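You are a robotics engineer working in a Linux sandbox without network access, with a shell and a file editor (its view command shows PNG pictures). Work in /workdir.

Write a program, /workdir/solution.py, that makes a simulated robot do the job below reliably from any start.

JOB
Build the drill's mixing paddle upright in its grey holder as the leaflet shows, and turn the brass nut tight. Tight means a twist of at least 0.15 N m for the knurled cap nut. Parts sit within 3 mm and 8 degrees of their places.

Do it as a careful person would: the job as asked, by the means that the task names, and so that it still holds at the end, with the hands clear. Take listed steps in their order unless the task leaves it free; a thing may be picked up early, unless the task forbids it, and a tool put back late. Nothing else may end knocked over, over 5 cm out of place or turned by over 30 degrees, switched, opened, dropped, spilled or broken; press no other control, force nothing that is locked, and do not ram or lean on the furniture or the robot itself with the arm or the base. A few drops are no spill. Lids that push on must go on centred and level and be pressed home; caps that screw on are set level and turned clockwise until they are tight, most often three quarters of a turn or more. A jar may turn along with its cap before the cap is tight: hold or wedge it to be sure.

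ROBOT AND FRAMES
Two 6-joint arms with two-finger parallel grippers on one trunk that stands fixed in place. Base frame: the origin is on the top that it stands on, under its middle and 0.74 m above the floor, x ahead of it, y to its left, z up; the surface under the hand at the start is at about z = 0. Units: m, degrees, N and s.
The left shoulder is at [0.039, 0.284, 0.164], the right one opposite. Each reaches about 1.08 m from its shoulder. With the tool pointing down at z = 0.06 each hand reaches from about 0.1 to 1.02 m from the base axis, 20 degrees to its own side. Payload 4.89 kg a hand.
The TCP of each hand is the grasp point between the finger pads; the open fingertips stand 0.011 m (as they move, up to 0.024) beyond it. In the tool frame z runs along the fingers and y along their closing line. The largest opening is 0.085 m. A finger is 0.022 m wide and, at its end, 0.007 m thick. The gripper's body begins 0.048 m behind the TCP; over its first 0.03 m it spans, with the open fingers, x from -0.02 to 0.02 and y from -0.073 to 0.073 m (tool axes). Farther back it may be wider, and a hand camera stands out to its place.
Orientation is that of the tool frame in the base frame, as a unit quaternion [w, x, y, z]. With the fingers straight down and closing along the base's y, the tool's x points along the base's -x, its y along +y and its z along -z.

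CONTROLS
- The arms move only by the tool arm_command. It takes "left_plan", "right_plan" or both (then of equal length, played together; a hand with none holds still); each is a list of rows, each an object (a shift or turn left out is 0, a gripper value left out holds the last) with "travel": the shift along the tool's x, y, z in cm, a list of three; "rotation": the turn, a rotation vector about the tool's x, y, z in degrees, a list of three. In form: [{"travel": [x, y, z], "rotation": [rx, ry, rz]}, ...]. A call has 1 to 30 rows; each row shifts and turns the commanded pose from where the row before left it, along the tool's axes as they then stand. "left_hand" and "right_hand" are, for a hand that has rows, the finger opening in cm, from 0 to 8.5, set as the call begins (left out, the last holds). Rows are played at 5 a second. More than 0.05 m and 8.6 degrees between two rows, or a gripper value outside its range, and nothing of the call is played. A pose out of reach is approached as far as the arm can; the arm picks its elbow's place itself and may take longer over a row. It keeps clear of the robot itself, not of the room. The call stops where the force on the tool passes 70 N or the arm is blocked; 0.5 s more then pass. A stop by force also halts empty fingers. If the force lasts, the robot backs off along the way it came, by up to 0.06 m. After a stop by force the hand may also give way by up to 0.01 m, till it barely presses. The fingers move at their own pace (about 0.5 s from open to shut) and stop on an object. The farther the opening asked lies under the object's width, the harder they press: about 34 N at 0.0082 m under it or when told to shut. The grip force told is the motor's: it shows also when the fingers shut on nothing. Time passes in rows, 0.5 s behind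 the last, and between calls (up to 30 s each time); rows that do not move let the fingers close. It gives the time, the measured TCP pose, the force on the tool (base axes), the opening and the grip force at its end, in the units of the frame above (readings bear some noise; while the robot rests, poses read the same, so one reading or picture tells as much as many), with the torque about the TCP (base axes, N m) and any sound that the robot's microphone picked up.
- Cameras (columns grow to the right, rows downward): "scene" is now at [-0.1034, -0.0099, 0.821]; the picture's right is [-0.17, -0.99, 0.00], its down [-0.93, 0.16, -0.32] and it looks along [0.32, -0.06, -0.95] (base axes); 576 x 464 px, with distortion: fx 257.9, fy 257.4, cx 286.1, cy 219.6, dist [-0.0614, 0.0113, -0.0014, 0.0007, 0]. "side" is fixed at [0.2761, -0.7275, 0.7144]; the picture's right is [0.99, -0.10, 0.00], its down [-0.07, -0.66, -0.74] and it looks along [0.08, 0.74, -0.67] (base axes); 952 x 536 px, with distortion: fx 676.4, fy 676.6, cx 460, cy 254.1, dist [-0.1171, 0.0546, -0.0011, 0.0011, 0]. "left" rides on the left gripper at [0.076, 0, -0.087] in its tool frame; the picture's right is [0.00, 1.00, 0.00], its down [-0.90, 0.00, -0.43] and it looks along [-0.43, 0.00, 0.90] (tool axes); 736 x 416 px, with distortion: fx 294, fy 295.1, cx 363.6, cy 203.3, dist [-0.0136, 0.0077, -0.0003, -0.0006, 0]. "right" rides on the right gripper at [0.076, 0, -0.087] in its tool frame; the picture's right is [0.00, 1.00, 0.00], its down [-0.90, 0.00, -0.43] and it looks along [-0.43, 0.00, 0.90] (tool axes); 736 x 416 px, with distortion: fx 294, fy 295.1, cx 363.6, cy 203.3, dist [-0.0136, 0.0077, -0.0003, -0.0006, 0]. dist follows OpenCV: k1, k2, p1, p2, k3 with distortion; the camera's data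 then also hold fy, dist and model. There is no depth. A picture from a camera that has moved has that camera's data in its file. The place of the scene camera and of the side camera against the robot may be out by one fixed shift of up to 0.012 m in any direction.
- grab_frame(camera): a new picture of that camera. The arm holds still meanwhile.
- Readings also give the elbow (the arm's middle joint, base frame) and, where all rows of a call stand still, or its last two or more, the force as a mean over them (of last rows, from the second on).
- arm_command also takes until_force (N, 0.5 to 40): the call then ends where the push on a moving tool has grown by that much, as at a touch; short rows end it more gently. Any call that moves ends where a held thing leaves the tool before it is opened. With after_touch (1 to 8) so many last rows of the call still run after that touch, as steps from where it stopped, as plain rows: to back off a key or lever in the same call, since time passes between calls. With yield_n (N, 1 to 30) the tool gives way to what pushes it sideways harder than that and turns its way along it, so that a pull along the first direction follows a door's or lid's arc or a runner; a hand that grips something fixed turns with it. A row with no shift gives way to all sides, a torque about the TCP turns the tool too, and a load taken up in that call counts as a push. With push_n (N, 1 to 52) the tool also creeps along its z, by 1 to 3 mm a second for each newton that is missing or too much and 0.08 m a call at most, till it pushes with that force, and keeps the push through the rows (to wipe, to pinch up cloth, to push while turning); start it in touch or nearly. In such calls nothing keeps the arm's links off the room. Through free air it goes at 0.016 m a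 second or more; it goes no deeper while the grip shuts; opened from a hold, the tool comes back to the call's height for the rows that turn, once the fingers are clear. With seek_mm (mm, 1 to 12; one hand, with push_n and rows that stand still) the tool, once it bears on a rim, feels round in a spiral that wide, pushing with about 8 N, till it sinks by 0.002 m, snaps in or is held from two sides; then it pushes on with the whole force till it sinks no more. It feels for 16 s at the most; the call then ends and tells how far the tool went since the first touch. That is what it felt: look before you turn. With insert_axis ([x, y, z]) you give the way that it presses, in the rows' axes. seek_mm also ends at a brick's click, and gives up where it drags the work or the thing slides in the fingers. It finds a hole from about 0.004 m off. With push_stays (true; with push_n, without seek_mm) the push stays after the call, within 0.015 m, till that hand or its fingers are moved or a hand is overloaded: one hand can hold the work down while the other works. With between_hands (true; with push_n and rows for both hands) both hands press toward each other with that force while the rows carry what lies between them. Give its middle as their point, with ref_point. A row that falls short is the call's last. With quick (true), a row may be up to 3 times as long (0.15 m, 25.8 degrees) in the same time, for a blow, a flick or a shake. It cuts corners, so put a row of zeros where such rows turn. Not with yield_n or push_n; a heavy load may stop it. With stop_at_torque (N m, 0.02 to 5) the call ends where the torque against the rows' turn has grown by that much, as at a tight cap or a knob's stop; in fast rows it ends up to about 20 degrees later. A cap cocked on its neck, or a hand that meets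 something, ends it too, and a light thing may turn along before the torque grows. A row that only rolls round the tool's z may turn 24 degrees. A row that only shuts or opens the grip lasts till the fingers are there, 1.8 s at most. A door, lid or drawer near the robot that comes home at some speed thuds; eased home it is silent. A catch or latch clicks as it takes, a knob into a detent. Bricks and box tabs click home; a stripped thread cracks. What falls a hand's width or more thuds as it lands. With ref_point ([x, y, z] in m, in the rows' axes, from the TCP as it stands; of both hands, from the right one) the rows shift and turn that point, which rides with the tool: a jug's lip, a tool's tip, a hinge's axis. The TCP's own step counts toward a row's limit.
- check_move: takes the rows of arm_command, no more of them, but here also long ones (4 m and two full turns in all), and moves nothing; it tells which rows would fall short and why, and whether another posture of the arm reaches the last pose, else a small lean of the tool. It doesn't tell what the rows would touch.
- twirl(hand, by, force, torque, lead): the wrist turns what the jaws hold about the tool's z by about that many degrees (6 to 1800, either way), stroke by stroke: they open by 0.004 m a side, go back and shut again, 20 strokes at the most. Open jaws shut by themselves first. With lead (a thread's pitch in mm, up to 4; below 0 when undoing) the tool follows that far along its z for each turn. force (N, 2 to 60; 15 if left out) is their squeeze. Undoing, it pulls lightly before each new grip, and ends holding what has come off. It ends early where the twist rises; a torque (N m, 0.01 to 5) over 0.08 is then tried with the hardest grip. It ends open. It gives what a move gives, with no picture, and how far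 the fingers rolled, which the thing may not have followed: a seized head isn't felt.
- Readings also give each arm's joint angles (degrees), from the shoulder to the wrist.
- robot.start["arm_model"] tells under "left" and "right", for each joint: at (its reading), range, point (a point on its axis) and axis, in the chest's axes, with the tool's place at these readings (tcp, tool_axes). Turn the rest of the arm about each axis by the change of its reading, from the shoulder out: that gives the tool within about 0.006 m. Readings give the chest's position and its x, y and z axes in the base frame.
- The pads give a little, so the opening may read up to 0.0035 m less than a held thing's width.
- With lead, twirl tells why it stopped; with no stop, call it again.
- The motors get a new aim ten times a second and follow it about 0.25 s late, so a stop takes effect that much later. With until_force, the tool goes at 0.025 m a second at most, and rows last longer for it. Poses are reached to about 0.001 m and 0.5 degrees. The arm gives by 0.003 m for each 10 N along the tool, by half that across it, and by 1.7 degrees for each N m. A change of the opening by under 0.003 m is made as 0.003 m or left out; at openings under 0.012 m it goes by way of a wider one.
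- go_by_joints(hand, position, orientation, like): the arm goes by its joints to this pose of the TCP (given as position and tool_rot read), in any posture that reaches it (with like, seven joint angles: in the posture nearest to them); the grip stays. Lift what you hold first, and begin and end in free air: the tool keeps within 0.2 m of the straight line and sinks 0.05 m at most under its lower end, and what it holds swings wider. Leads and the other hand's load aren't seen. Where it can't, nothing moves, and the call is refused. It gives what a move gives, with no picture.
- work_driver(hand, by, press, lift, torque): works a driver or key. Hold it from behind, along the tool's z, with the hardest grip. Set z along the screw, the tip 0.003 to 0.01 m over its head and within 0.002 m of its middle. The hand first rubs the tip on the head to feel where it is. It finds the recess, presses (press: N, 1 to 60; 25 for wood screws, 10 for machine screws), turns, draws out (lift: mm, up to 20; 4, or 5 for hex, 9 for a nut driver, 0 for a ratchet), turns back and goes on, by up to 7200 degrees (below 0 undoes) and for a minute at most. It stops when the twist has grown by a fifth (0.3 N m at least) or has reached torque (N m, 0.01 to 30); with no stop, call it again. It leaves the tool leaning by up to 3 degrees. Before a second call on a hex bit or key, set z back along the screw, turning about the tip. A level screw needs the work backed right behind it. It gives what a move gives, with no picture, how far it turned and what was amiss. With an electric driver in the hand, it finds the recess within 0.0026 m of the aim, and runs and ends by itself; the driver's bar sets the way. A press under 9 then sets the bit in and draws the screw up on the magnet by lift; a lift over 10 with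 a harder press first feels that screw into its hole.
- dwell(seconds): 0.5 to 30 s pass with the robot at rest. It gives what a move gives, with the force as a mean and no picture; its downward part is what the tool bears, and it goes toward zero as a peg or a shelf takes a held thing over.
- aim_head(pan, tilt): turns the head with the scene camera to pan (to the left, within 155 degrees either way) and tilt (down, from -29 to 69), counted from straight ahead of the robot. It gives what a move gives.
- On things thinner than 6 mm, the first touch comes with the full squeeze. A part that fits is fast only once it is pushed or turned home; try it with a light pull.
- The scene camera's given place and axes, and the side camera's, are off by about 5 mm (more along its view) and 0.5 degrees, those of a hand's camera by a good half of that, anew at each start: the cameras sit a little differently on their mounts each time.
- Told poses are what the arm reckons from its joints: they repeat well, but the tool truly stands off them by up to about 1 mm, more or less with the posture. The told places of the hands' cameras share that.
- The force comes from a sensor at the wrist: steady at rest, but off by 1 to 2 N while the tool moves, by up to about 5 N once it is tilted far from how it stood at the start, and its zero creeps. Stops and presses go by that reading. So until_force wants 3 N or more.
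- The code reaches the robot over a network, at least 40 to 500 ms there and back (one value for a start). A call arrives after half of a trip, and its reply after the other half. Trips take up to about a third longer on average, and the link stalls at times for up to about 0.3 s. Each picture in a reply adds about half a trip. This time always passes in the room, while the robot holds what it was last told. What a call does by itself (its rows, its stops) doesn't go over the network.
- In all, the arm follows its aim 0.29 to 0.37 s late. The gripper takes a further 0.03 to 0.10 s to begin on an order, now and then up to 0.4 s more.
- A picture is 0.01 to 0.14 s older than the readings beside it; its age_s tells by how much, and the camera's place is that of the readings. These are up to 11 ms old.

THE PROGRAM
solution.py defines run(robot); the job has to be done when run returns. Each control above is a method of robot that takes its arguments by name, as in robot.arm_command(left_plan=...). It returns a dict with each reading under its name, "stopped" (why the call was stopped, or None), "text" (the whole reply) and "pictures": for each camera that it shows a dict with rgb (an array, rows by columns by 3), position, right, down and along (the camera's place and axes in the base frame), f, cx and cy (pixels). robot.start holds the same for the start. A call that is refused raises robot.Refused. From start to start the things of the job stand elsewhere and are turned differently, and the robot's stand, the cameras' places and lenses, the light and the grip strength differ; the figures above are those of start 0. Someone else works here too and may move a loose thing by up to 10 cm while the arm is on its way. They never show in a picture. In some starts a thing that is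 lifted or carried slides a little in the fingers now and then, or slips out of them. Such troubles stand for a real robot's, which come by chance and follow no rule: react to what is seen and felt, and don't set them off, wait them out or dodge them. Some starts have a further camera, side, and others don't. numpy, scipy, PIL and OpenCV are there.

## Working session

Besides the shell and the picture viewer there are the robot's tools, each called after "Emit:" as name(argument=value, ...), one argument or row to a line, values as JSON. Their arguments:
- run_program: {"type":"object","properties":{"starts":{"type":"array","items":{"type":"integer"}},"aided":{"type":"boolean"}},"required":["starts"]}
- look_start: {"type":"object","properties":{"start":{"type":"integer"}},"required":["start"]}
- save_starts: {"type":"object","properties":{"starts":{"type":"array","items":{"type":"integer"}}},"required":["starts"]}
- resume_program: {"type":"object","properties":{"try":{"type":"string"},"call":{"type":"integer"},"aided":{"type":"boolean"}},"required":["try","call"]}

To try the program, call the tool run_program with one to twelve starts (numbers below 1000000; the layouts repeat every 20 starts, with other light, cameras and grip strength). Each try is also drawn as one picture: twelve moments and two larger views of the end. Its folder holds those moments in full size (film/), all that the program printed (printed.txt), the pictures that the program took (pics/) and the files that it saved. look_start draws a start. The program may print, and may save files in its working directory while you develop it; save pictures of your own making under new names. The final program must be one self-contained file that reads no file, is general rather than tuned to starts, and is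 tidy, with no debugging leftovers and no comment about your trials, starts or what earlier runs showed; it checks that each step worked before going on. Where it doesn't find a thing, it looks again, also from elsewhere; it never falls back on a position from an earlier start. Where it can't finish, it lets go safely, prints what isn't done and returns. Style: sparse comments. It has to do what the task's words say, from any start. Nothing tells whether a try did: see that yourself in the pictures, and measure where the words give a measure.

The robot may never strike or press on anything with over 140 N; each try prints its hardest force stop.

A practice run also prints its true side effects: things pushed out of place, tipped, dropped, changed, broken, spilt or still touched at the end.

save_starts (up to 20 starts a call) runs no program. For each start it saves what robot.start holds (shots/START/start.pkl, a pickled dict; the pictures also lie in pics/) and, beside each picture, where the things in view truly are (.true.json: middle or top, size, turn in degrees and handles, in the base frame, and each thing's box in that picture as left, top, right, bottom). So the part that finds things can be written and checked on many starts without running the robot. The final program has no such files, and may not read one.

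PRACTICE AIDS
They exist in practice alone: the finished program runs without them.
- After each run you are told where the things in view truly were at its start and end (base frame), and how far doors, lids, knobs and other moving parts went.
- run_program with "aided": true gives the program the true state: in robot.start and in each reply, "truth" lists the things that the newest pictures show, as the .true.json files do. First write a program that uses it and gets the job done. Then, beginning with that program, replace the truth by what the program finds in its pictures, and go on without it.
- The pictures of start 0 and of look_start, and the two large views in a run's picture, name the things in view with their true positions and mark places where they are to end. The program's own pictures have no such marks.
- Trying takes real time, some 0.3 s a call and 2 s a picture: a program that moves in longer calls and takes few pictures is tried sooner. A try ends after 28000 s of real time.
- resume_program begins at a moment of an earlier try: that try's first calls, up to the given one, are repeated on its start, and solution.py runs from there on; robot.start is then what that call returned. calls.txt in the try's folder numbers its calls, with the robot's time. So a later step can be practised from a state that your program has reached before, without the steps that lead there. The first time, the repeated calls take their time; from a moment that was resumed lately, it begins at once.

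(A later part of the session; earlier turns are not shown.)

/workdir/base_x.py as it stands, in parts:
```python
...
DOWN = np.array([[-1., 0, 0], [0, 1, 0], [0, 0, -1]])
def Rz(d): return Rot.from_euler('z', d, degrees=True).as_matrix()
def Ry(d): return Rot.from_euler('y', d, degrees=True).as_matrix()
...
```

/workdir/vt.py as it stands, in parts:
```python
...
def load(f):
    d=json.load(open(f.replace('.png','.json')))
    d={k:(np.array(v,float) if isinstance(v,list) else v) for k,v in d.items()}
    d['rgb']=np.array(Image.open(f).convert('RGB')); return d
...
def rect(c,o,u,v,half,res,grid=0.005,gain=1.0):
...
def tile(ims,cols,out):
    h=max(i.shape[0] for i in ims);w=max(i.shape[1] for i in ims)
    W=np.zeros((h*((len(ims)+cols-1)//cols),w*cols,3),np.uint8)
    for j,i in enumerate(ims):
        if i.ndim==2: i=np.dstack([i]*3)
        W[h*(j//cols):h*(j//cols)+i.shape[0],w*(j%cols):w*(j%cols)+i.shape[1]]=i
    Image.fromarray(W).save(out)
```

View /workdir/v/a.png

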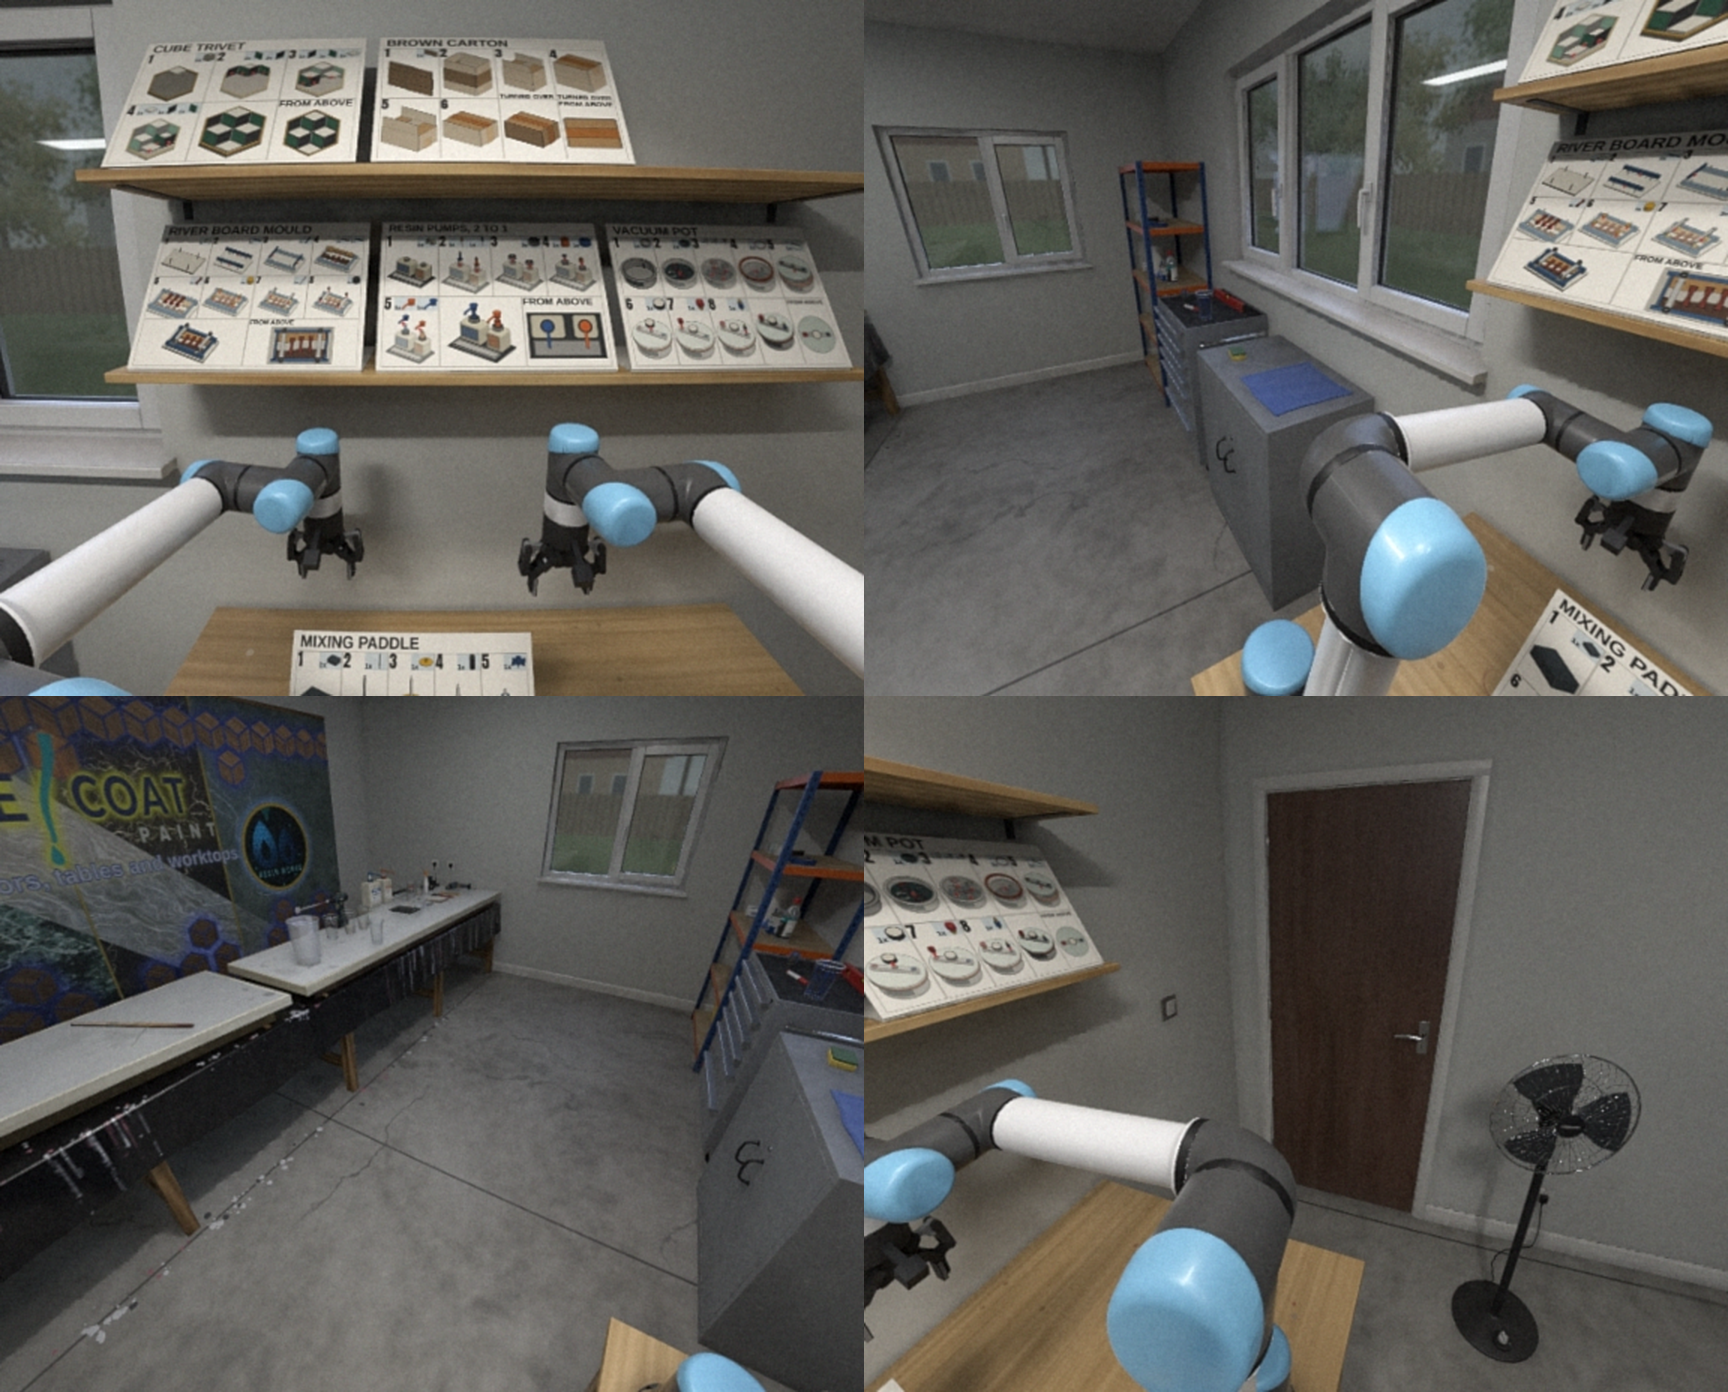

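```bash
cd /workdir; cat > kin_x.py <<'EOF'
from base_x import *
BASE = np.array([0.06, -0.42, 0.164])
def arm(p, R):
    z = R[:, 2]; w = p - 0.242 * z; d = w - BASE
    q1 = np.arctan2(d[1], d[0]) - np.arcsin(0.134 / np.hypot(d[0], d[1]))
    u = np.array([np.cos(q1), np.sin(q1), 0]); n = np.array([-u[1], u[0], 0])
    a = np.cross(n, z); a /= np.linalg.norm(a)
    w2 = w + 0.1 * a; w1 = w2 - 0.127 * n
    r, h = (w1 - BASE) @ u, (w1 - BASE)[2]; L = np.hypot(r, h)
    bend = np.arccos((L * L - .425 ** 2 - .392 ** 2) / (2 * .425 * .392))
    lift = np.arctan2(h, r) + np.arctan2(.392 * np.sin(bend), .425 + .392 * np.cos(bend))
    e = BASE + .425 * (np.cos(lift) * u + [0, 0, np.sin(lift)]) + 0.007 * n
    q5 = np.arccos(z @ n)
    q6 = np.arctan2(R[:, 1] @ a * -1, R[:, 0] @ a)
    q4 = np.arctan2(a[2], -a @ u)
    return dict(q=np.degrees([q1, np.pi / 2 - lift, bend, q4 + np.pi / 2 - lift + bend, q5, q6]), w=w, w2=w2, w1=w1, e=e, n=n, a=a, u=u)
if __name__ == '__main__':
    print(arm(np.array([0.5118, -0.2296, 0.3512]), DOWN))
    print(arm(np.array([0.225, -0.04, 0.2]), Rz(90) @ Ry(-50) @ DOWN)['q'], [18.3, -28.6, 0.0, 151.9, 143.5, 43.7, -63.0])
    print(arm(np.array([0.36, 0.03, 0.27]), Ry(-20) @ DOWN)['q'], [48.5, 1.3, 0.0, 105.6, 120.2, 104.3, 46.9])
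EOF
python3 kin_x.py
python3 -c "
from vt import *
from kin_x import *
d='runs/004_start0/pics/%03d_side.png'
ims=[]
for n,yaw in ((63,0),(66,0),(70,90),(72,90)):
    c=load(d%n); ims.append(rect(c,(0.33,-0.40,0.3),(1,0,0),(0,0,-1),(.15,.15),.0004,.02))
c=load('runs/003_start0/pics/039_side.png'); ims.append(rect(c,(0.15,0.16,0.15),(1,0,0),(0,0,-1),(.15,.15),.0004,.02))
c=load('shots/11/pics/000_scene.png'); ims.append(rect(c,(0.5629, -0.2089, 0.4408),(1,0,0),(0,0,-1),(.15,.15),.0004,.02))
tile(ims[2:],2,'v/a.png')
ims=[]
for f in ('runs/003_start0/pics/028_side.png','shots/5/pics/000_scene.png'):
    ims.append(rect(load(f),(0,0,0.1),(1,0,0),(0,0,-1),(.15,.15),.0004,.02))
for f in ('shots/3/pics/000_scene.png','shots/18/pics/000_scene.png'):
    ims.append(rect(load(f),(0,0,0.1),(1,0,0),(0,-1,0),(.15,.15),.0004,.02))
tile(ims,2,'v/b.png')
"
```

```text
{'q': array([ 6.9903076 , -2.74563382, 92.06042382, 89.31479   , 90.        ,
        6.9903076 ]), 'w': array([ 0.5118, -0.2296,  0.5932]), 'w2': array([ 0.41254332, -0.24177014,  0.5932    ]), 'w1': array([ 0.42799941, -0.36782612,  0.5932    ]), 'e': array([ 0.03894106, -0.41552967,  0.58851212]), 'n': array([-0.12170144,  0.99256675,  0.        ]), 'a': array([-0.99256675, -0.12170144, -0.        ]), 'u': array([0.99256675, 0.12170144, 0.        ])}
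[ 18.02749892 -28.65859393 152.09267568 103.18929774  43.2444061
 -63.14640775] [18.3, -28.6, 0.0, 151.9, 143.5, 43.7, -63.0]
[ 48.67652984   1.2620165  105.77611962  93.52436653 104.88352912
  46.90329277] [48.5, 1.3, 0.0, 105.6, 120.2, 104.3, 46.9]
```

View /workdir/v/a.png

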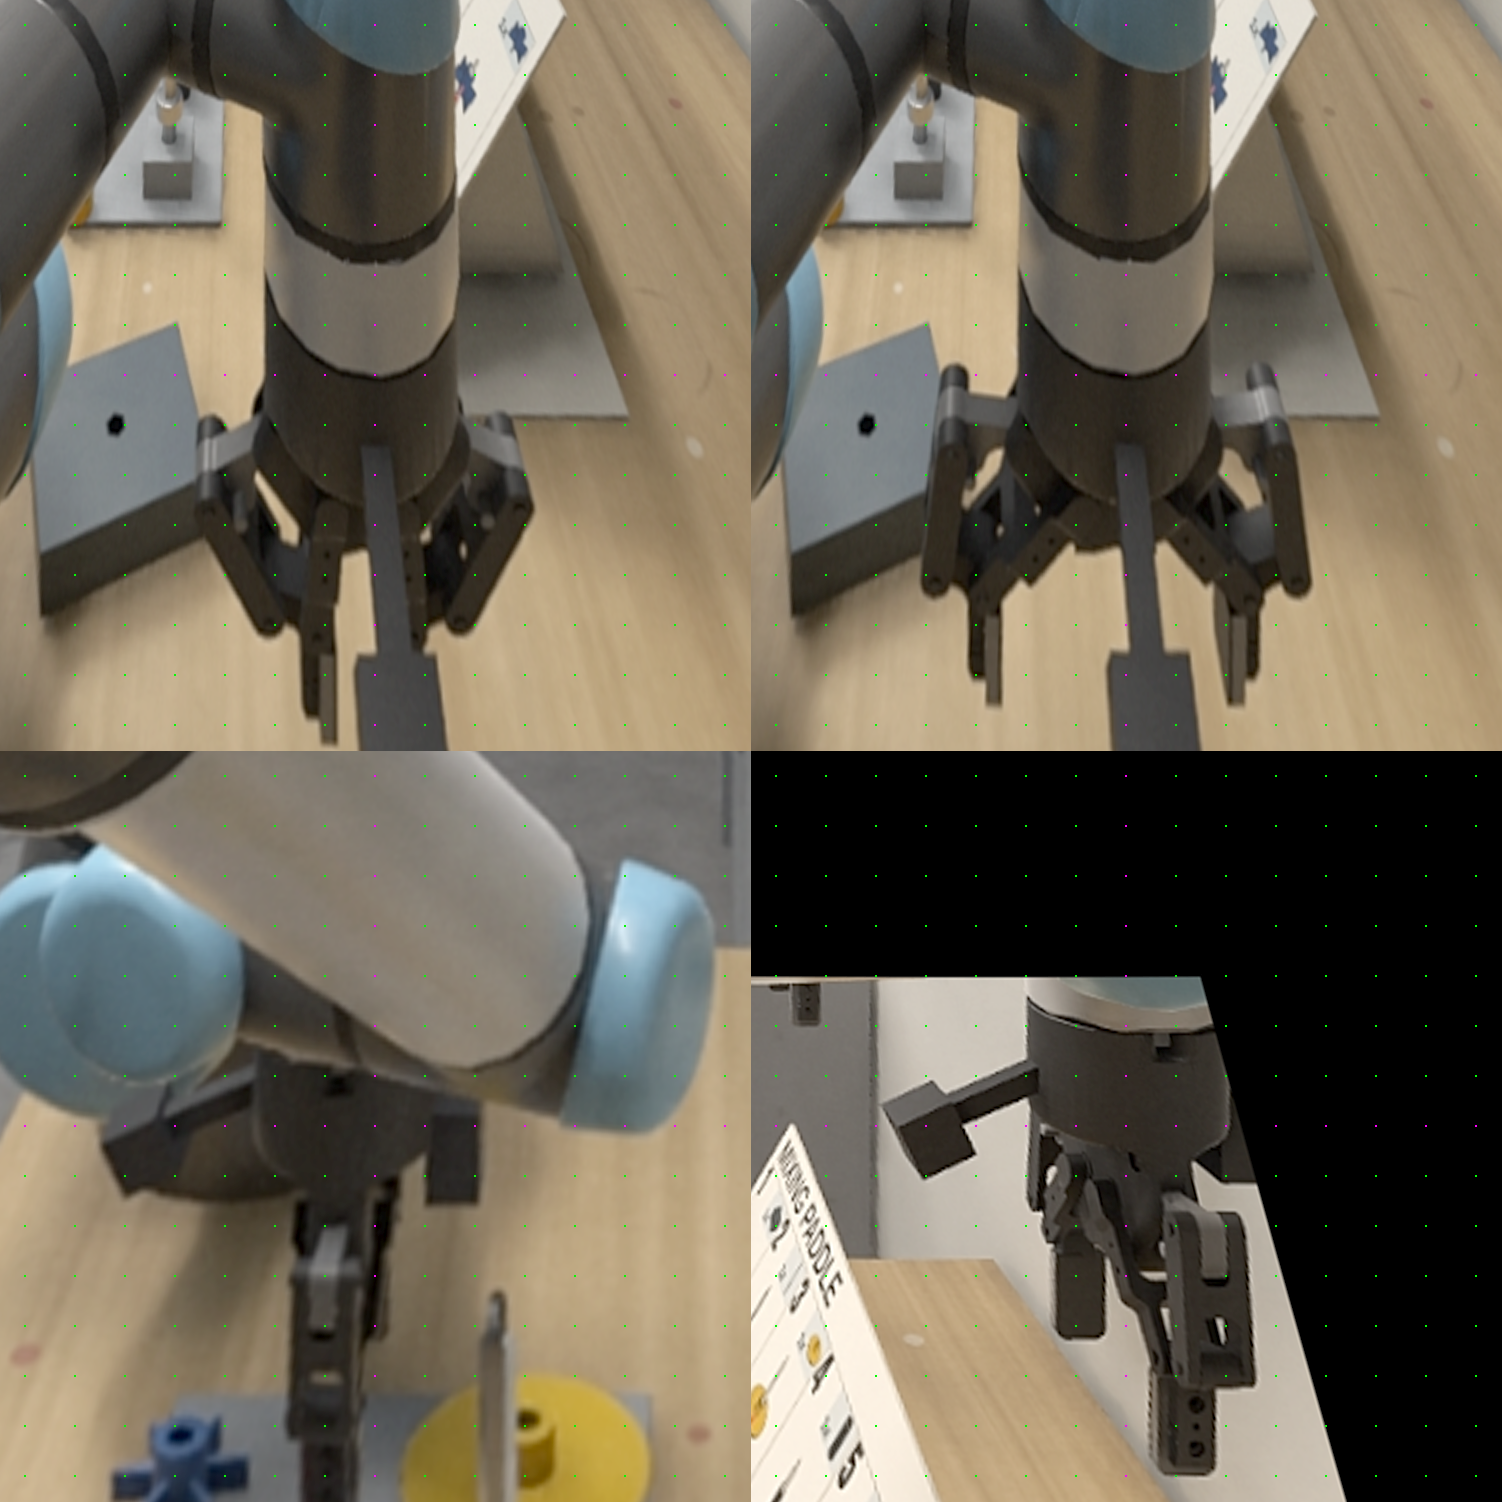

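View /workdir/v/b.png

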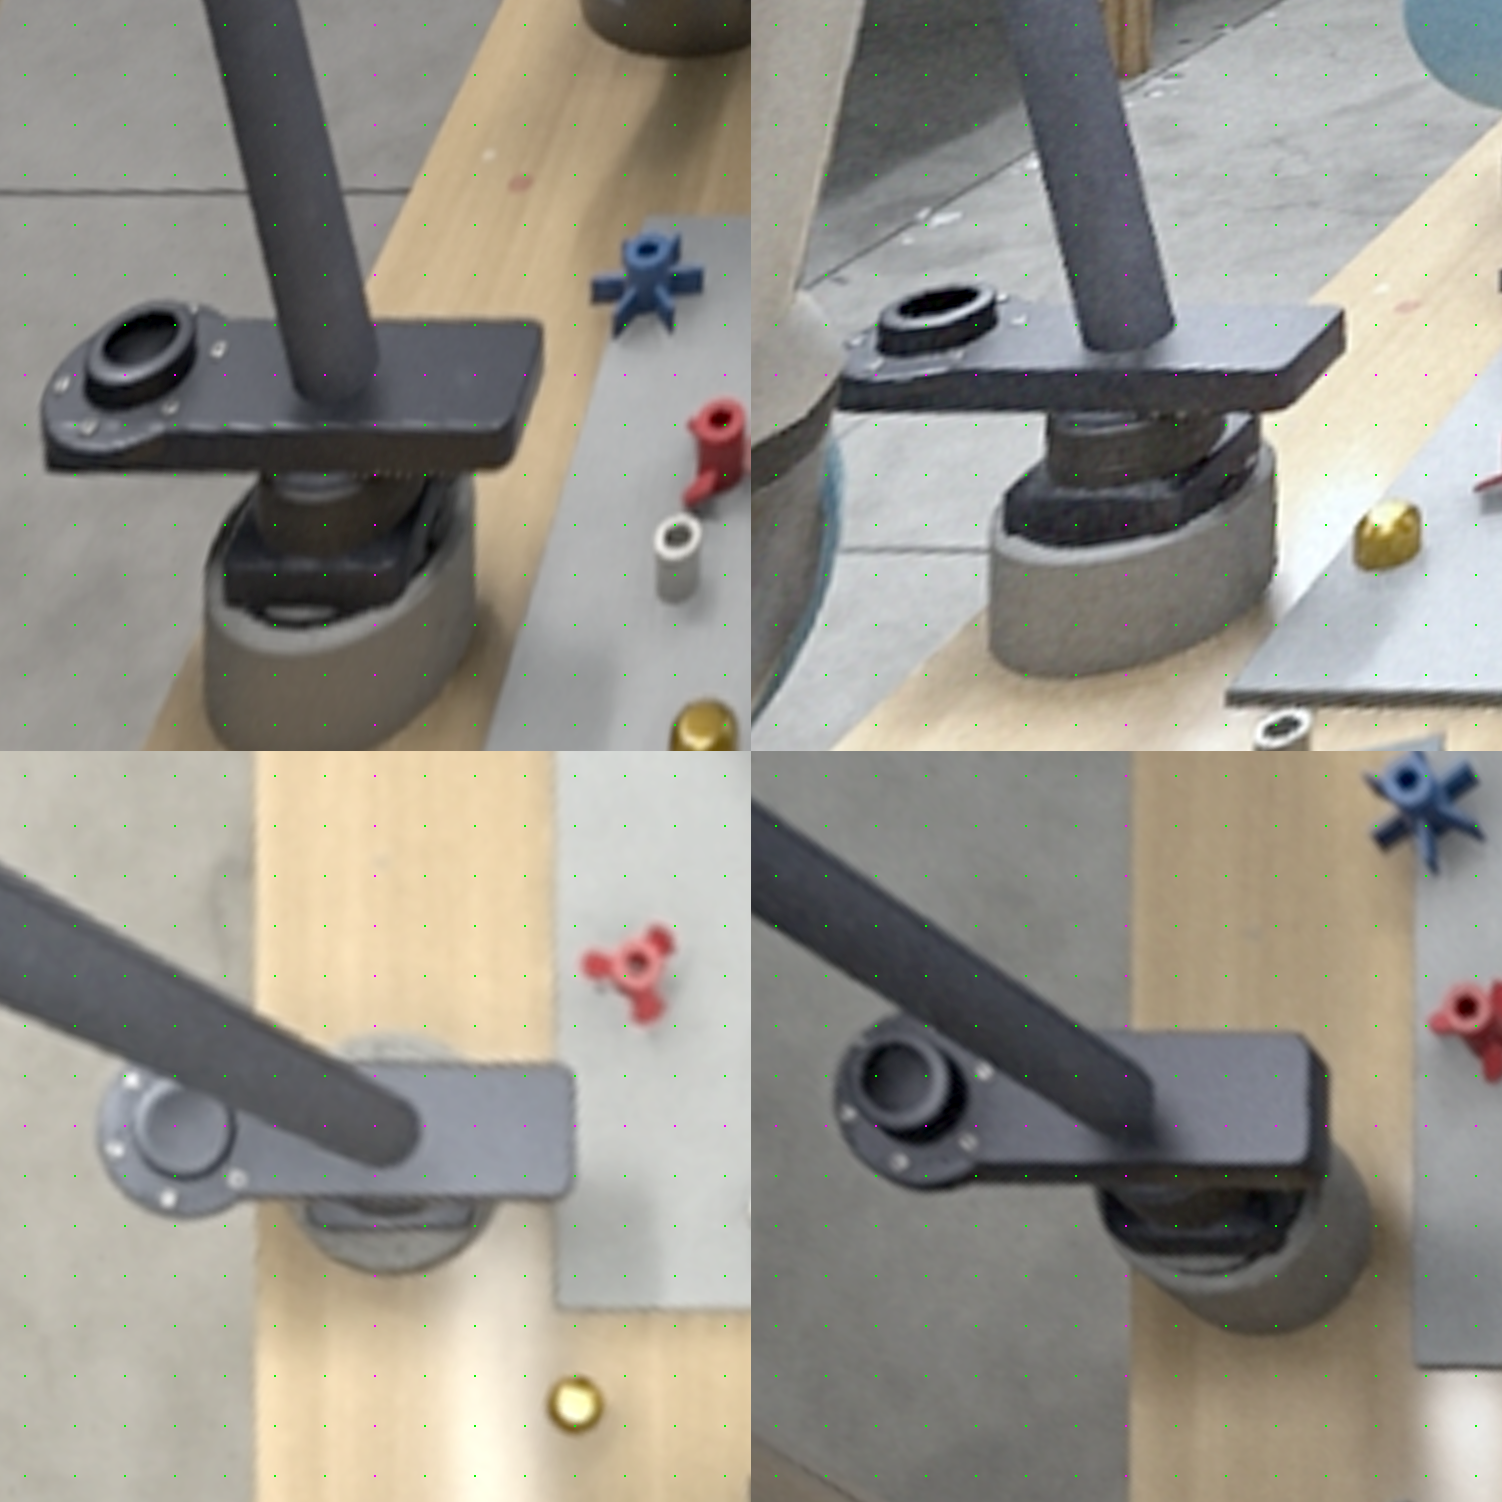

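```bash
cd /workdir; cat > base_x.py <<'EOF'
import numpy as np, pickle, time
from scipy.spatial.transform import Rotation as Rot
from PIL import Image
np.set_printoptions(suppress=True, linewidth=200)
DOWN = np.array([[-1., 0, 0], [0, 1, 0], [0, 0, -1]])
def Rz(d): return Rot.from_euler('z', d, degrees=True).as_matrix()
def Ry(d): return Rot.from_euler('y', d, degrees=True).as_matrix()
def Rx(d): return Rot.from_euler('x', d, degrees=True).as_matrix()
def qmat(q): return Rot.from_quat([q[1], q[2], q[3], q[0]]).as_matrix()
A = np.array
class X:
    def __init__(s, robot):
        s.robot = robot; s.r = robot.start; s.T = {}
        s.cmd = {h: s.pose(h) for h in ('left', 'right')}
        s.note(s.r)
    def note(s, r):
        for t in r.get('truth') or []: s.T[t['name']] = t
    def pose(s, h='right'): return np.array(s.r[h + '_position']), qmat(s.r[h + '_tool_rot'])
    def rows(s, p0, R0, p, R, step=0.045, turn=8):
        rv = Rot.from_matrix(R0.T @ R).as_rotvec(degrees=True)
        n = max(1, int(np.ceil(max(np.linalg.norm(p - p0) / step, np.linalg.norm(rv) / turn))))
        out = []; Rc = R0
        for i in range(n):
            out.append({'travel': [float(v) for v in Rc.T @ (p - p0) / n * 100], 'rotation': [float(v) for v in rv / n]})
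            Rc = Rc @ Rot.from_rotvec(rv / n, degrees=True).as_matrix()
        return out
    def show(s, tag, h='right'):
        q, Q = s.pose(h); p, R = s.cmd[h]
        extra = [l for l in s.r['text'].split('\n') if not l.startswith(('t:', 'left_', 'right_', 'chest', 'head', 'right joints', 'left joints'))]
        print(tag, 't', s.r['t'], q.round(4), 'err', ((q - p) * 1000).round(1), Rot.from_matrix(Q @ R.T).as_rotvec(degrees=True).round(1), 'F', s.r[h + '_wrist_force'], 'M', s.r[h + '_moment'], 'op', s.r[h + '_opening'], s.r[h + '_gripper_force'], extra)
    def path(s, poses, h='right', hand=None, step=0.045, turn=8, still=0, **kw):
        p0, R0 = s.cmd[h]; rows = []
        for p, R in poses:
            R = R0 if R is None else R
            rows += s.rows(p0, R0, np.array(p, float), R, step, turn); p0, R0 = np.array(p, float), R
        rows += [{'travel': [0, 0, 0]}] * still
        s.cmd[h] = (p0, R0)
        for i in range(0, len(rows), 30):
            a = {h + '_plan': rows[i:i + 30]}
            if hand is not None: a[h + '_hand'] = hand
            s.r = s.robot.arm_command(**a, **kw)
            if s.r['stopped']: break
        s.show('go', h)
        if s.r['stopped'] or 'push_n' in kw or 'yield_n' in kw: s.cmd[h] = s.pose(h)
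        return s.r
    def go(s, p, R=None, **kw): return s.path([(p, R)], **kw)
    def by(s, d, **kw): return s.go(s.cmd['right'][0] + A(d), **kw)
    def grip(s, cm, n=2): return s.go(s.cmd['right'][0], hand=cm, still=n)
    def fine(s, p, R, n=3):
        for i in range(n):
            q, Q = s.pose(); c, C = s.cmd['right']
            e = A(p) - q; E = R @ Q.T
            print('   fine', (e * 1000).round(1), Rot.from_matrix(E).as_rotvec(degrees=True).round(2))
            if i < n - 1: s.go(c + e, E @ C)
    def pic(s, cam='right'):
        r = s.robot.grab_frame(camera=cam); s.note(r)
        return r['pictures'][cam]
    def park(s, to=-140):
        p, R = s.pose('left'); b = np.array([0.06, 0.42, 0]); q1 = s.r['left_joint angles'][0]
        a = [([p[0], p[1], 0.34], R)]
        for q in np.linspace(q1, to, 16):
            a.append((b + Rz(-q) @ np.array([0.36, -0.134, 0.34]), Rz(-q) @ DOWN))
        s.path(a, 'left')
    def chk(s, poses, h='right'):
        p0, R0 = s.cmd[h]; rows = []
        for p, R in poses:
            rows += s.rows(p0, R0, np.array(p), R, 10, 1000); p0, R0 = np.array(p), R
        try: return s.robot.check_move(**{h + '_plan': rows})['text']
        except s.robot.Refused as e: return 'refused ' + str(e)
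EOF
cat base_x.py > solution.py; cat >> solution.py <<'EOF'
def run(robot):
    x = X(robot)
    x.park()
    p, R = x.pose('right')
    x.path([([p[0], p[1], 0.34], DOWN), ([0.3, p[1], 0.34], DOWN), ([0.225, -0.03, 0.3], DOWN)], hand=4.0)
    x.pic('scene'); print(x.T)
    for P in ([0.079, 0.264, 0.038], [0.109, 0.276, 0.038], [0.041, 0.177, 0.038], [0.193, 0.331, 0.04], [0.061, 0.275, 0.04]):
        for yaw in (0, 60, 120, 180):
            R = Rz(yaw) @ DOWN
            print(P, yaw, x.chk([([0.22, 0.2, 0.33], Rz(yaw / 2) @ DOWN), ([0.2, 0.2, 0.25], R), ([P[0], P[1], P[2] + 0.06], R), (P, R)]))
    S = A(x.T['paddle shaft']['centre']); H = A(x.T['paddle holder']['centre']); hy = (x.T['paddle holder']['yaw'] + 90 + 30) % 60 - 30
    x.go([S[0], S[1], 0.19]); x.fine([S[0], S[1], 0.19], DOWN, 5); x.pic()
    x.grip(0); x.pic()
    x.by([0, 0, 0.05], step=0.01); x.pic()
    R = Rz(hy) @ DOWN
    x.go([H[0], H[1], 0.24], R); x.pic()
    x.go([H[0], H[1], 0.223], R); x.fine([H[0], H[1], 0.223], R, 4); x.pic(); x.pic('side')
    x.by([0, 0, -0.04], step=0.003, until_force=4); x.pic(); x.pic('side'); print(x.T['paddle shaft'])
    x.go(x.cmd['right'][0], still=2, push_n=10, seek_mm=4); x.pic(); print(x.T['paddle shaft'])
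    x.grip(4.0); x.by([0, 0, 0.06]); x.pic(); x.pic('side'); print(x.T['paddle shaft'], x.T['paddle holder'])
EOF
```

```text
(no output)
```

Emit:
run_program(
  starts=[0],
  aided=true,
)

```text
start 0: the program ran to its end; ended at 70 s after 51 calls; force stops 0; side effects: none; picture: runs/006_start0/film.png
truly, at the start (base frame, m): paddle holder middle [0.207, -0.211, 0.019], turned -161.0 degrees; paddle shaft middle [0.225, -0.03, 0.114], turned -90.0 degrees; splash guard middle [0.22, 0.171, 0.019], turned -151.0 degrees; long spacer middle [0.23, 0.045, 0.031], turned -90.0 degrees; six-blade turbine middle [0.084, 0.16, 0.02], turned -172.0 degrees; short spacer middle [0.129, 0.015, 0.018], turned -177.0 degrees; three-blade propeller middle [0.14, 0.065, 0.02], turned 8.0 degrees; knurled cap nut middle [0.153, -0.056, 0.017], turned 76.0 degrees; paddle leaflet middle [0.445, 0.029, 0.133], turned -90.0 degrees
truly, at the end (base frame, m): paddle holder middle [0.207, -0.211, 0.019], turned -161.0 degrees; paddle shaft middle [0.207, -0.211, 0.111], turned -101.0 degrees; splash guard middle [0.22, 0.171, 0.019], turned -151.0 degrees; long spacer middle [0.23, 0.045, 0.031], turned -90.0 degrees; six-blade turbine middle [0.084, 0.16, 0.02], turned -172.0 degrees; short spacer middle [0.129, 0.015, 0.018], turned -177.0 degrees; three-blade propeller middle [0.14, 0.065, 0.02], turned 8.0 degrees; knurled cap nut middle [0.153, -0.056, 0.017], turned 77.0 degrees; paddle parts board middle [0.17, 0.075, 0.02], turned -90.0 degrees; paddle leaflet middle [0.445, 0.029, 0.133], turned -90.0 degrees
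.04, 0.0] op 0.0408 0.0 []
   fine [ 0.  -0.2 -0.1] [0. 0. 0.]
go t 30.1 [ 0.225  -0.0298  0.1903] err [-0.2  0.2  0.5] [0. 0. 0.] F [-0.2, 0.3, -0.1] M [-0.08, -0.01, 0.0] op 0.01 33.7 []
go t 32.7 [ 0.2242 -0.0306  0.2395] err [-1.  -0.6 -0.3] [0. 0. 0.] F [-0.1, 0.0, -2.8] M [-0.02, 0.0, -0.01] op 0.01 33.8 []
go t 35.3 [ 0.2064 -0.2111  0.2396] err [-0.6 -0.1 -0.4] [ 0.   0.  -0.1] F [-0.3, 0.7, -2.1] M [-0.12, -0.02, -0.01] op 0.01 33.8 []
go t 37.1 [ 0.2066 -0.2113  0.2223] err [-0.4 -0.3 -0.7] [ 0.1 -0.  -0. ] F [-0.3, 0.5, -1.6] M [-0.08, -0.03, 0.0] op 0.01 34.4 []
   fine [0.4 0.3 0.7] [-0.11  0.01  0.02]
go t 38.3 [ 0.2065 -0.211   0.223 ] err [-0.9 -0.3 -0.7] [ 0.3 -0.  -0. ] F [-0.2, 0.5, -1.6] M [-0.08, -0.03, -0.01] op 0.01 33.7 []
   fine [0.5 0.  0. ] [-0.23  0.02  0.02]
go t 39.5 [ 0.2076 -0.2112  0.2236] err [-0.3 -0.5 -0.1] [-0.1  0.  -0.1] F [0.1, -0.4, -1.6] M [0.05, 0.01, -0.02] op 0.01 33.9 []
   fine [-0.6  0.2 -0.6] [ 0.46 -0.04  0.02]
go t 40.8 [ 0.2066 -0.2109  0.2229] err [-0.7 -0.4 -0.2] [ 0.1 -0.  -0.1] F [0.3, -0.2, -2.0] M [0.01, 0.03, -0.01] op 0.01 33.5 []
   fine [ 0.4 -0.1  0.1] [-0.23  0.02  0.02]
go t 45.7 [ 0.2071 -0.211   0.1873] err [-0.2 -0.5  4.2] [ 0.1 -0.  -0.1] F [0.0, -0.2, -2.0] M [0.01, -0.03, -0.02] op 0.01 34.5 ["stopped in row 14 (right hand): the force on the tool changed by as much as was asked; the commanded pose now lies on the row's line, as far along as the tool got"]
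{'name': 'paddle shaft', 'centre': [0.207, -0.211, 0.111], 'size': [0.022, 0.022, 0.213], 'yaw': -101.0, 'tilt': 0, 'foot_top_z': [0.005, 0.218]}
go t 64.4 [ 0.2072 -0.2098  0.1866] err [ 0.1  1.2 -0.7] [-0.2 -0.1 -0.5] F [-0.4, -0.3, 4.7] M [-0.12, 0.17, -0.02] op 0.01 34.0 ['the right tool went since the first touch: [-0.0002, 0.0008, -0.0005]']
{'name': 'paddle shaft', 'centre': [0.207, -0.21, 0.111], 'size': [0.022, 0.022, 0.213], 'yaw': -101.0, 'tilt': 0, 'foot_top_z': [0.005, 0.218]}
go t 67.2 [ 0.2072 -0.2099  0.1868] err [ 0.  -0.1  0.2] [ 0.1 -0.1  0. ] F [0.2, 0.2, -0.5] M [-0.03, 0.03, -0.01] op 0.0404 0.1 []
go t 68.6 [ 0.2066 -0.2104  0.2438] err [-0.6 -0.6 -2.8] [ 0.1 -0.1  0.5] F [-0.2, 0.1, -0.9] M [-0.01, 0.01, -0.01] op 0.0404 0.0 []
{'name': 'paddle shaft', 'centre': [0.207, -0.211, 0.111], 'size': [0.022, 0.022, 0.213], 'yaw': -101.0, 'tilt': 0, 'foot_top_z': [0.005, 0.218]} {'name': 'paddle holder', 'centre': [0.207, -0.211, 0.019], 'size': [0.1, 0.08, 0.037], 'yaw': -161.0, 'tilt': 0, 'foot_top_z': [0.0, 0.037]}
```

```bash
cd /workdir; cut -c1-420 $(ls -d runs/* | tail -1)/printed.txt
```

```text
go t 9.1 [-0.1293  0.7541  0.3395] err [ 0.3  0.  -0.5] [-0.  -0.1 -0.1] F [-0.2, 0.1, 0.3] M [0.01, -0.04, -0.01] op 0.0852 0.1 []
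go t 12.3 [ 0.2245 -0.0307  0.3001] err [-0.5 -0.7  0.1] [-0.3 -0.1  0. ] F [-0.3, 0.3, -0.4] M [-0.03, -0.05, 0.0] op 0.0408 0.0 []
{'paddle holder': {'name': 'paddle holder', 'centre': [0.207, -0.211, 0.019], 'size': [0.1, 0.08, 0.037], 'yaw': -161.0, 'tilt': 0, 'foot_top_z': [0.0, 0.037]}, 'paddle shaft': {'name': 'paddle shaft', 'centre': [0.225, -0.03, 0.114], 'size': [0.022, 0.022, 0.213], 'yaw': -90.0, 'tilt': 0, 'foot_top_z': [0.008, 0.221]}, 'splash guard': {'name': 'splash guard', 'centre': [0.22, 0.171, 0.019], 'size': [0.1, 0.1, 0.022]
[0.079, 0.264, 0.038] 0 every row is in reach
[0.079, 0.264, 0.038] 60 every row is in reach
[0.079, 0.264, 0.038] 120 every row is in reach
[0.079, 0.264, 0.038] 180 every row is in reach
[0.109, 0.276, 0.038] 0 right hand would fall short: row 4 (row 4: the arm would meet the robot's body; short by 0.011 m and 0.0 degrees; no clear posture reaches the last pose from here; it does with the tool turned by [11.0, 11.0, 0.0] degrees about the base axes)
[0.109, 0.276, 0.038] 60 every row is in reach
[0.109, 0.276, 0.038] 120 every row is in reach
[0.109, 0.276, 0.038] 180 right hand would fall short: row 4 (row 4: the arm would meet the robot's body; short by 0.011 m and 0.0 degrees; no clear posture reaches the last pose from here; it does with the tool turned by [15.0, 0.0, 0.0] degrees about the base axes)
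[0.041, 0.177, 0.038] 0 every row is in reach
[0.041, 0.177, 0.038] 60 every row is in reach
[0.041, 0.177, 0.038] 120 every row is in reach
[0.041, 0.177, 0.038] 180 every row is in reach
[0.193, 0.331, 0.04] 0 every row is in reach
[0.193, 0.331, 0.04] 60 every row is in reach
[0.193, 0.331, 0.04] 120 every row is in reach
[0.193, 0.331, 0.04] 180 every row is in reach
[0.061, 0.275, 0.04] 0 right hand would fall short: row 4 (row 4: the arm would meet the robot's body; short by 0.016 m and 0.0 degrees; no clear posture reaches the last pose from here; it does with the tool turned by [11.0, 11.0, 0.0] degrees about the base axes)
[0.061, 0.275, 0.04] 60 every row is in reach
[0.061, 0.275, 0.04] 120 every row is in reach
[0.061, 0.275, 0.04] 180 right hand would fall short: row 4 (row 4: the arm would meet the robot's body; short by 0.018 m and 0.0 degrees; no clear posture reaches the last pose from here; it does with the tool turned by [15.0, 0.0, 0.0] degrees about the base axes)
go t 22.6 [ 0.2248 -0.0306  0.1899] err [-0.2 -0.6 -0.1] [0. 0. 0.] F [0.0, 0.5, -0.2] M [-0.08, 0.01, -0.01] op 0.0408 0.0 []
   fine [0.2 0.6 0.1] [0. 0. 0.]
go t 23.9 [ 0.225  -0.0298  0.1901] err [-0.2 -0.4  0. ] [0. 0. 0.] F [-0.3, 0.6, -0.4] M [-0.08, -0.03, 0.0] op 0.0408 0.1 []
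   fine [ 0.  -0.2 -0.1] [0. 0. 0.]
go t 25.2 [ 0.225  -0.0298  0.1901] err [-0.2 -0.2  0.1] [0. 0. 0.] F [-0.2, 0.6, -0.5] M [-0.1, -0.02, 0.0] op 0.0408 0.0 []
   fine [ 0.  -0.2 -0.1] [0. 0. 0.]
go t 26.4 [ 0.225  -0.0298  0.1901] err [-0.2 -0.   0.2] [0. 0. 0.] F [0.0, 0.3, -0.5] M [-0.05, 0.0, 0.0] op 0.0408 0.1 []
   fine [ 0.  -0.2 -0.1] [0. 0. 0.]
go t 27.7 [ 0.225  -0.0298  0.1901] err [-0.2  0.2  0.3] [0. 0. 0.] F [-0.3, 0.5, -0.4] M [-0.07, -0.04, 0.0] op 0.0408 0.0 []
   fine [ 0.  -0.2 -0.1] [0. 0. 0.]
go t 30.1 [ 0.225  -0.0298  0.1903] err [-0.2  0.2  0.5] [0. 0. 0.] F [-0.2, 0.3, -0.1] M [-0.08, -0.01, 0.0] op 0.01 33.7 []
go t 32.7 [ 0.2242 -0.0306  0.2395] err [-1.  -0.6 -0.3] [0. 0. 0.] F [-0.1, 0.0, -2.8] M [-0.02, 0.0, -0.01] op 0.01 33.8 []
go t 35.3 [ 0.2064 -0.2111  0.2396] err [-0.6 -0.1 -0.4] [ 0.   0.  -0.1] F [-0.3, 0.7, -2.1] M [-0.12, -0.02, -0.01] op 0.01 33.8 []
go t 37.1 [ 0.2066 -0.2113  0.2223] err [-0.4 -0.3 -0.7] [ 0.1 -0.  -0. ] F [-0.3, 0.5, -1.6] M [-0.08, -0.03, 0.0] op 0.01 34.4 []
   fine [0.4 0.3 0.7] [-0.11  0.01  0.02]
go t 38.3 [ 0.2065 -0.211   0.223 ] err [-0.9 -0.3 -0.7] [ 0.3 -0.  -0. ] F [-0.2, 0.5, -1.6] M [-0.08, -0.03, -0.01] op 0.01 33.7 []
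   fine [0.5 0.  0. ] [-0.23  0.02  0.02]
go t 39.5 [ 0.2076 -0.2112  0.2236] err [-0.3 -0.5 -0.1] [-0.1  0.  -0.1] F [0.1, -0.4, -1.6] M [0.05, 0.01, -0.02] op 0.01 33.9 []
   fine [-0.6  0.2 -0.6] [ 0.46 -0.04  0.02]
go t 40.8 [ 0.2066 -0.2109  0.2229] err [-0.7 -0.4 -0.2] [ 0.1 -0.  -0.1] F [0.3, -0.2, -2.0] M [0.01, 0.03, -0.01] op 0.01 33.5 []
   fine [ 0.4 -0.1  0.1] [-0.23  0.02  0.02]
go t 45.7 [ 0.2071 -0.211   0.1873] err [-0.2 -0.5  4.2] [ 0.1 -0.  -0.1] F [0.0, -0.2, -2.0] M [0.01, -0.03, -0.02] op 0.01 34.5 ["stopped in row 14 (right hand): the force on the tool changed by as much as was asked; the commanded pose now lies on the row's line, as far along as the tool got"]
{'name': 'paddle shaft', 'centre': [0.207, -0.211, 0.111], 'size': [0.022, 0.022, 0.213], 'yaw': -101.0, 'tilt': 0, 'foot_top_z': [0.005, 0.218]}
go t 64.4 [ 0.2072 -0.2098  0.1866] err [ 0.1  1.2 -0.7] [-0.2 -0.1 -0.5] F [-0.4, -0.3, 4.7] M [-0.12, 0.17, -0.02] op 0.01 34.0 ['the right tool went since the first touch: [-0.0002, 0.0008, -0.0005]']
{'name': 'paddle shaft', 'centre': [0.207, -0.21, 0.111], 'size': [0.022, 0.022, 0.213], 'yaw': -101.0, 'tilt': 0, 'foot_top_z': [0.005, 0.218]}
go t 67.2 [ 0.2072 -0.2099  0.1868] err [ 0.  -0.1  0.2] [ 0.1 -0.1  0. ] F [0.2, 0.2, -0.5] M [-0.03, 0.03, -0.01] op 0.0404 0.1 []
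go t 68.6 [ 0.2066 -0.2104  0.2438] err [-0.6 -0.6 -2.8] [ 0.1 -0.1  0.5] F [-0.2, 0.1, -0.9] M [-0.01, 0.01, -0.01] op 0.0404 0.0 []
{'name': 'paddle shaft', 'centre': [0.207, -0.211, 0.111], 'size': [0.022, 0.022, 0.213], 'yaw': -101.0, 'tilt': 0, 'foot_top_z': [0.005, 0.218]} {'name': 'paddle holder', 'centre': [0.207, -0.211, 0.019], 'size': [0.1, 0.08, 0.037], 'yaw': -161.0, 'tilt': 0, 'foot_top_z': [0.0, 0.037]}
```

```bash
cd /workdir; cat base_x.py > solution.py; cat >> solution.py <<'EOF'
def run(robot):
    x = X(robot)
    x.by([0, 0, 0.05]); x.cmd['right'] = x.pose()
    x.pic('scene'); x.pic()
    H = A(x.T['paddle holder']['centre']); hy = x.T['paddle holder']['yaw']
    for name, depth, seat, sym in (('splash guard', .014, .095, 0), ('long spacer', .015, .140, 0), ('six-blade turbine', .009, .164, 60), ('short spacer', .013, .184, 0), ('three-blade propeller', .009, .208, 120), ('knurled cap nut', .016, .226, 0)):
        t = x.T[name]; P = A(t['centre']); top = t['foot_top_z'][1]; off = 0.0235 - depth
        y0 = 90 if name != 'knurled cap nut' else 0
        R = Rz(y0) @ DOWN
        x.path([([H[0], H[1], .29], None), ([P[0], P[1], .29], R), ([P[0], P[1], top + .06], R)], hand=3.6 if 'nut' not in name else 4.2); x.pic()
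        x.go([P[0], P[1], top + off]); x.grip(0); x.pic()
        R2 = Rz(y0 + ((hy - t['yaw'] + sym / 2) % sym - sym / 2 if sym else 0)) @ DOWN
        h = t['size'][2]
        x.by([0, 0, .03], step=.01)
        x.path([([P[0], P[1], .3], None), ([H[0], H[1], .3], R2), ([H[0], H[1], .218 + h + off + .004], R2)]); x.pic(); x.pic('side')
        if 'nut' in name: break
        goal = max(seat + off - .003, .173)
        x.go([H[0], H[1], goal], step=.004, until_force=4); x.pic(); x.pic('side'); print(x.T[name], x.T['paddle shaft'])
        x.grip(3.4); x.pic(); x.pic('side'); print(x.T[name], x.T['paddle shaft'])
    x.by([0, 0, -.02], step=.002, until_force=3); x.pic(); x.pic('side'); print(x.T[name], x.T['paddle shaft'])
EOF
```

```text
(no output)
```

Emit:
resume_program(
  try="006_start0",
  call=51,
  aided=true,
)

```text
start 0: the program ran to its end; ended at 209 s after 90 calls; force stops 0; side effects: mx shaft is still touched; picture: runs/007_start0/film.png
truly, at the start (base frame, m): paddle holder middle [0.207, -0.211, 0.019], turned -161.0 degrees; paddle shaft middle [0.225, -0.03, 0.114], turned -90.0 degrees; splash guard middle [0.22, 0.171, 0.019], turned -151.0 degrees; long spacer middle [0.23, 0.045, 0.031], turned -90.0 degrees; six-blade turbine middle [0.084, 0.16, 0.02], turned -172.0 degrees; short spacer middle [0.129, 0.015, 0.018], turned -177.0 degrees; three-blade propeller middle [0.14, 0.065, 0.02], turned 8.0 degrees; knurled cap nut middle [0.153, -0.056, 0.017], turned 76.0 degrees; paddle leaflet middle [0.445, 0.029, 0.133], turned -90.0 degrees
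truly, at the end (base frame, m): paddle holder middle [0.207, -0.211, 0.019], turned -161.0 degrees; paddle shaft middle [0.207, -0.211, 0.111], turned -101.0 degrees; splash guard middle [0.207, -0.211, 0.084], turned -151.0 degrees; long spacer middle [0.207, -0.211, 0.118], turned -91.0 degrees; six-blade turbine middle [0.161, 0.125, 0.02], turned 175.0 degrees; short spacer middle [0.207, -0.211, 0.15], turned -175.0 degrees; three-blade propeller middle [0.21, -0.213, 0.172], turned -39.0 degrees; knurled cap nut middle [0.153, -0.056, 0.017], turned 76.0 degrees; paddle parts board middle [0.17, 0.075, 0.02], turned -90.0 degrees; paddle leaflet middle [0.445, 0.029, 0.133], turned -90.0 degrees
.0208 33.9 []
go t 182.3 [ 0.2064 -0.2113  0.2608] err [-0.6 -0.3  0.3] [-0.1  0.2  0.2] F [-0.4, 0.2, -0.5] M [-0.05, -0.04, 0.0] op 0.0208 34.0 []
go t 186.7 [ 0.2064 -0.2112  0.22  ] err [-0.6 -0.2  0.5] [0.  0.3 0.2] F [0.3, 0.1, -0.6] M [-0.05, 0.04, 0.0] op 0.0208 33.6 []
{'name': 'three-blade propeller', 'centre': [0.21, -0.213, 0.194], 'size': [0.039, 0.044, 0.024], 'yaw': -41.0, 'tilt': 0, 'foot_top_z': [0.181, 0.206]} {'name': 'paddle shaft', 'centre': [0.207, -0.211, 0.111], 'size': [0.022, 0.022, 0.213], 'yaw': -101.0, 'tilt': 0, 'foot_top_z': [0.005, 0.218]}
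go t 189.8 [ 0.2065 -0.2112  0.22  ] err [-0.5 -0.2  0.5] [0.  0.3 0.2] F [0.3, 0.0, -0.5] M [-0.02, 0.04, 0.01] op 0.0336 0.1 []
{'name': 'three-blade propeller', 'centre': [0.209, -0.213, 0.172], 'size': [0.039, 0.044, 0.024], 'yaw': -39.0, 'tilt': 0, 'foot_top_z': [0.16, 0.184]} {'name': 'paddle shaft', 'centre': [0.207, -0.211, 0.111], 'size': [0.022, 0.022, 0.213], 'yaw': -101.0, 'tilt': 0, 'foot_top_z': [0.005, 0.218]}
go t 194.6 [ 0.1512 -0.0564  0.0864] err [-1.8 -0.4  0.4] [0.  0.3 0.2] F [0.5, 0.2, 0.5] M [-0.04, 0.05, -0.01] op 0.0416 0.1 []
go t 197.7 [ 0.1516 -0.0545  0.0534] err [-1.4  1.5 19.9] [0.  0.3 0.2] F [0.4, 0.0, -0.7] M [-0.03, 0.06, 0.0] op 0.0416 0.0 ['the right forearm leant on something, up to 29 N', 'stops so far: 1', 'stopped in row 2 (right hand): the arm was blocked (forearm on something outside); the commanded pose is now the measured one']
go t 199.5 [ 0.1517 -0.0544  0.0534] err [0.1 0.1 0. ] [0. 0. 0.] F [0.4, 0.3, -0.7] M [-0.06, 0.07, -0.01] op 0.0 27.8 ['stops so far: 1']
go t 201.7 [ 0.1513 -0.0545  0.0836] err [-0.3  0.   0.2] [0. 0. 0.] F [0.4, 0.1, -0.2] M [-0.03, 0.07, -0.01] op 0.0 27.9 ['stops so far: 1']
go t 204.9 [ 0.2059 -0.2108  0.2481] err [-1.1  0.2  0.6] [ 0.   0.  -0.2] F [0.6, 0.4, 0.0] M [-0.08, 0.08, 0.01] op 0.0 27.5 ['stops so far: 1']
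go t 208.0 [ 0.2066 -0.2112  0.2414] err [-0.4 -0.2 13.9] [ 0.   0.  -0.2] F [-0.1, 0.1, 0.3] M [-0.04, -0.02, 0.0] op 0.0 23.5 ['stops so far: 1', "stopped in row 6 (right hand): the force on the tool changed by as much as was asked; the commanded pose now lies on the row's line, as far along as the tool got"]
{'name': 'knurled cap nut', 'centre': [0.153, -0.056, 0.017], 'size': [0.026, 0.026, 0.018], 'yaw': 76.0, 'tilt': 0, 'foot_top_z': [0.008, 0.026]} {'name': 'paddle shaft', 'centre': [0.207, -0.211, 0.111], 'size': [0.022, 0.022, 0.213], 'yaw': -101.0, 'tilt': 0, 'foot_top_z': [0.005, 0.218]}
```

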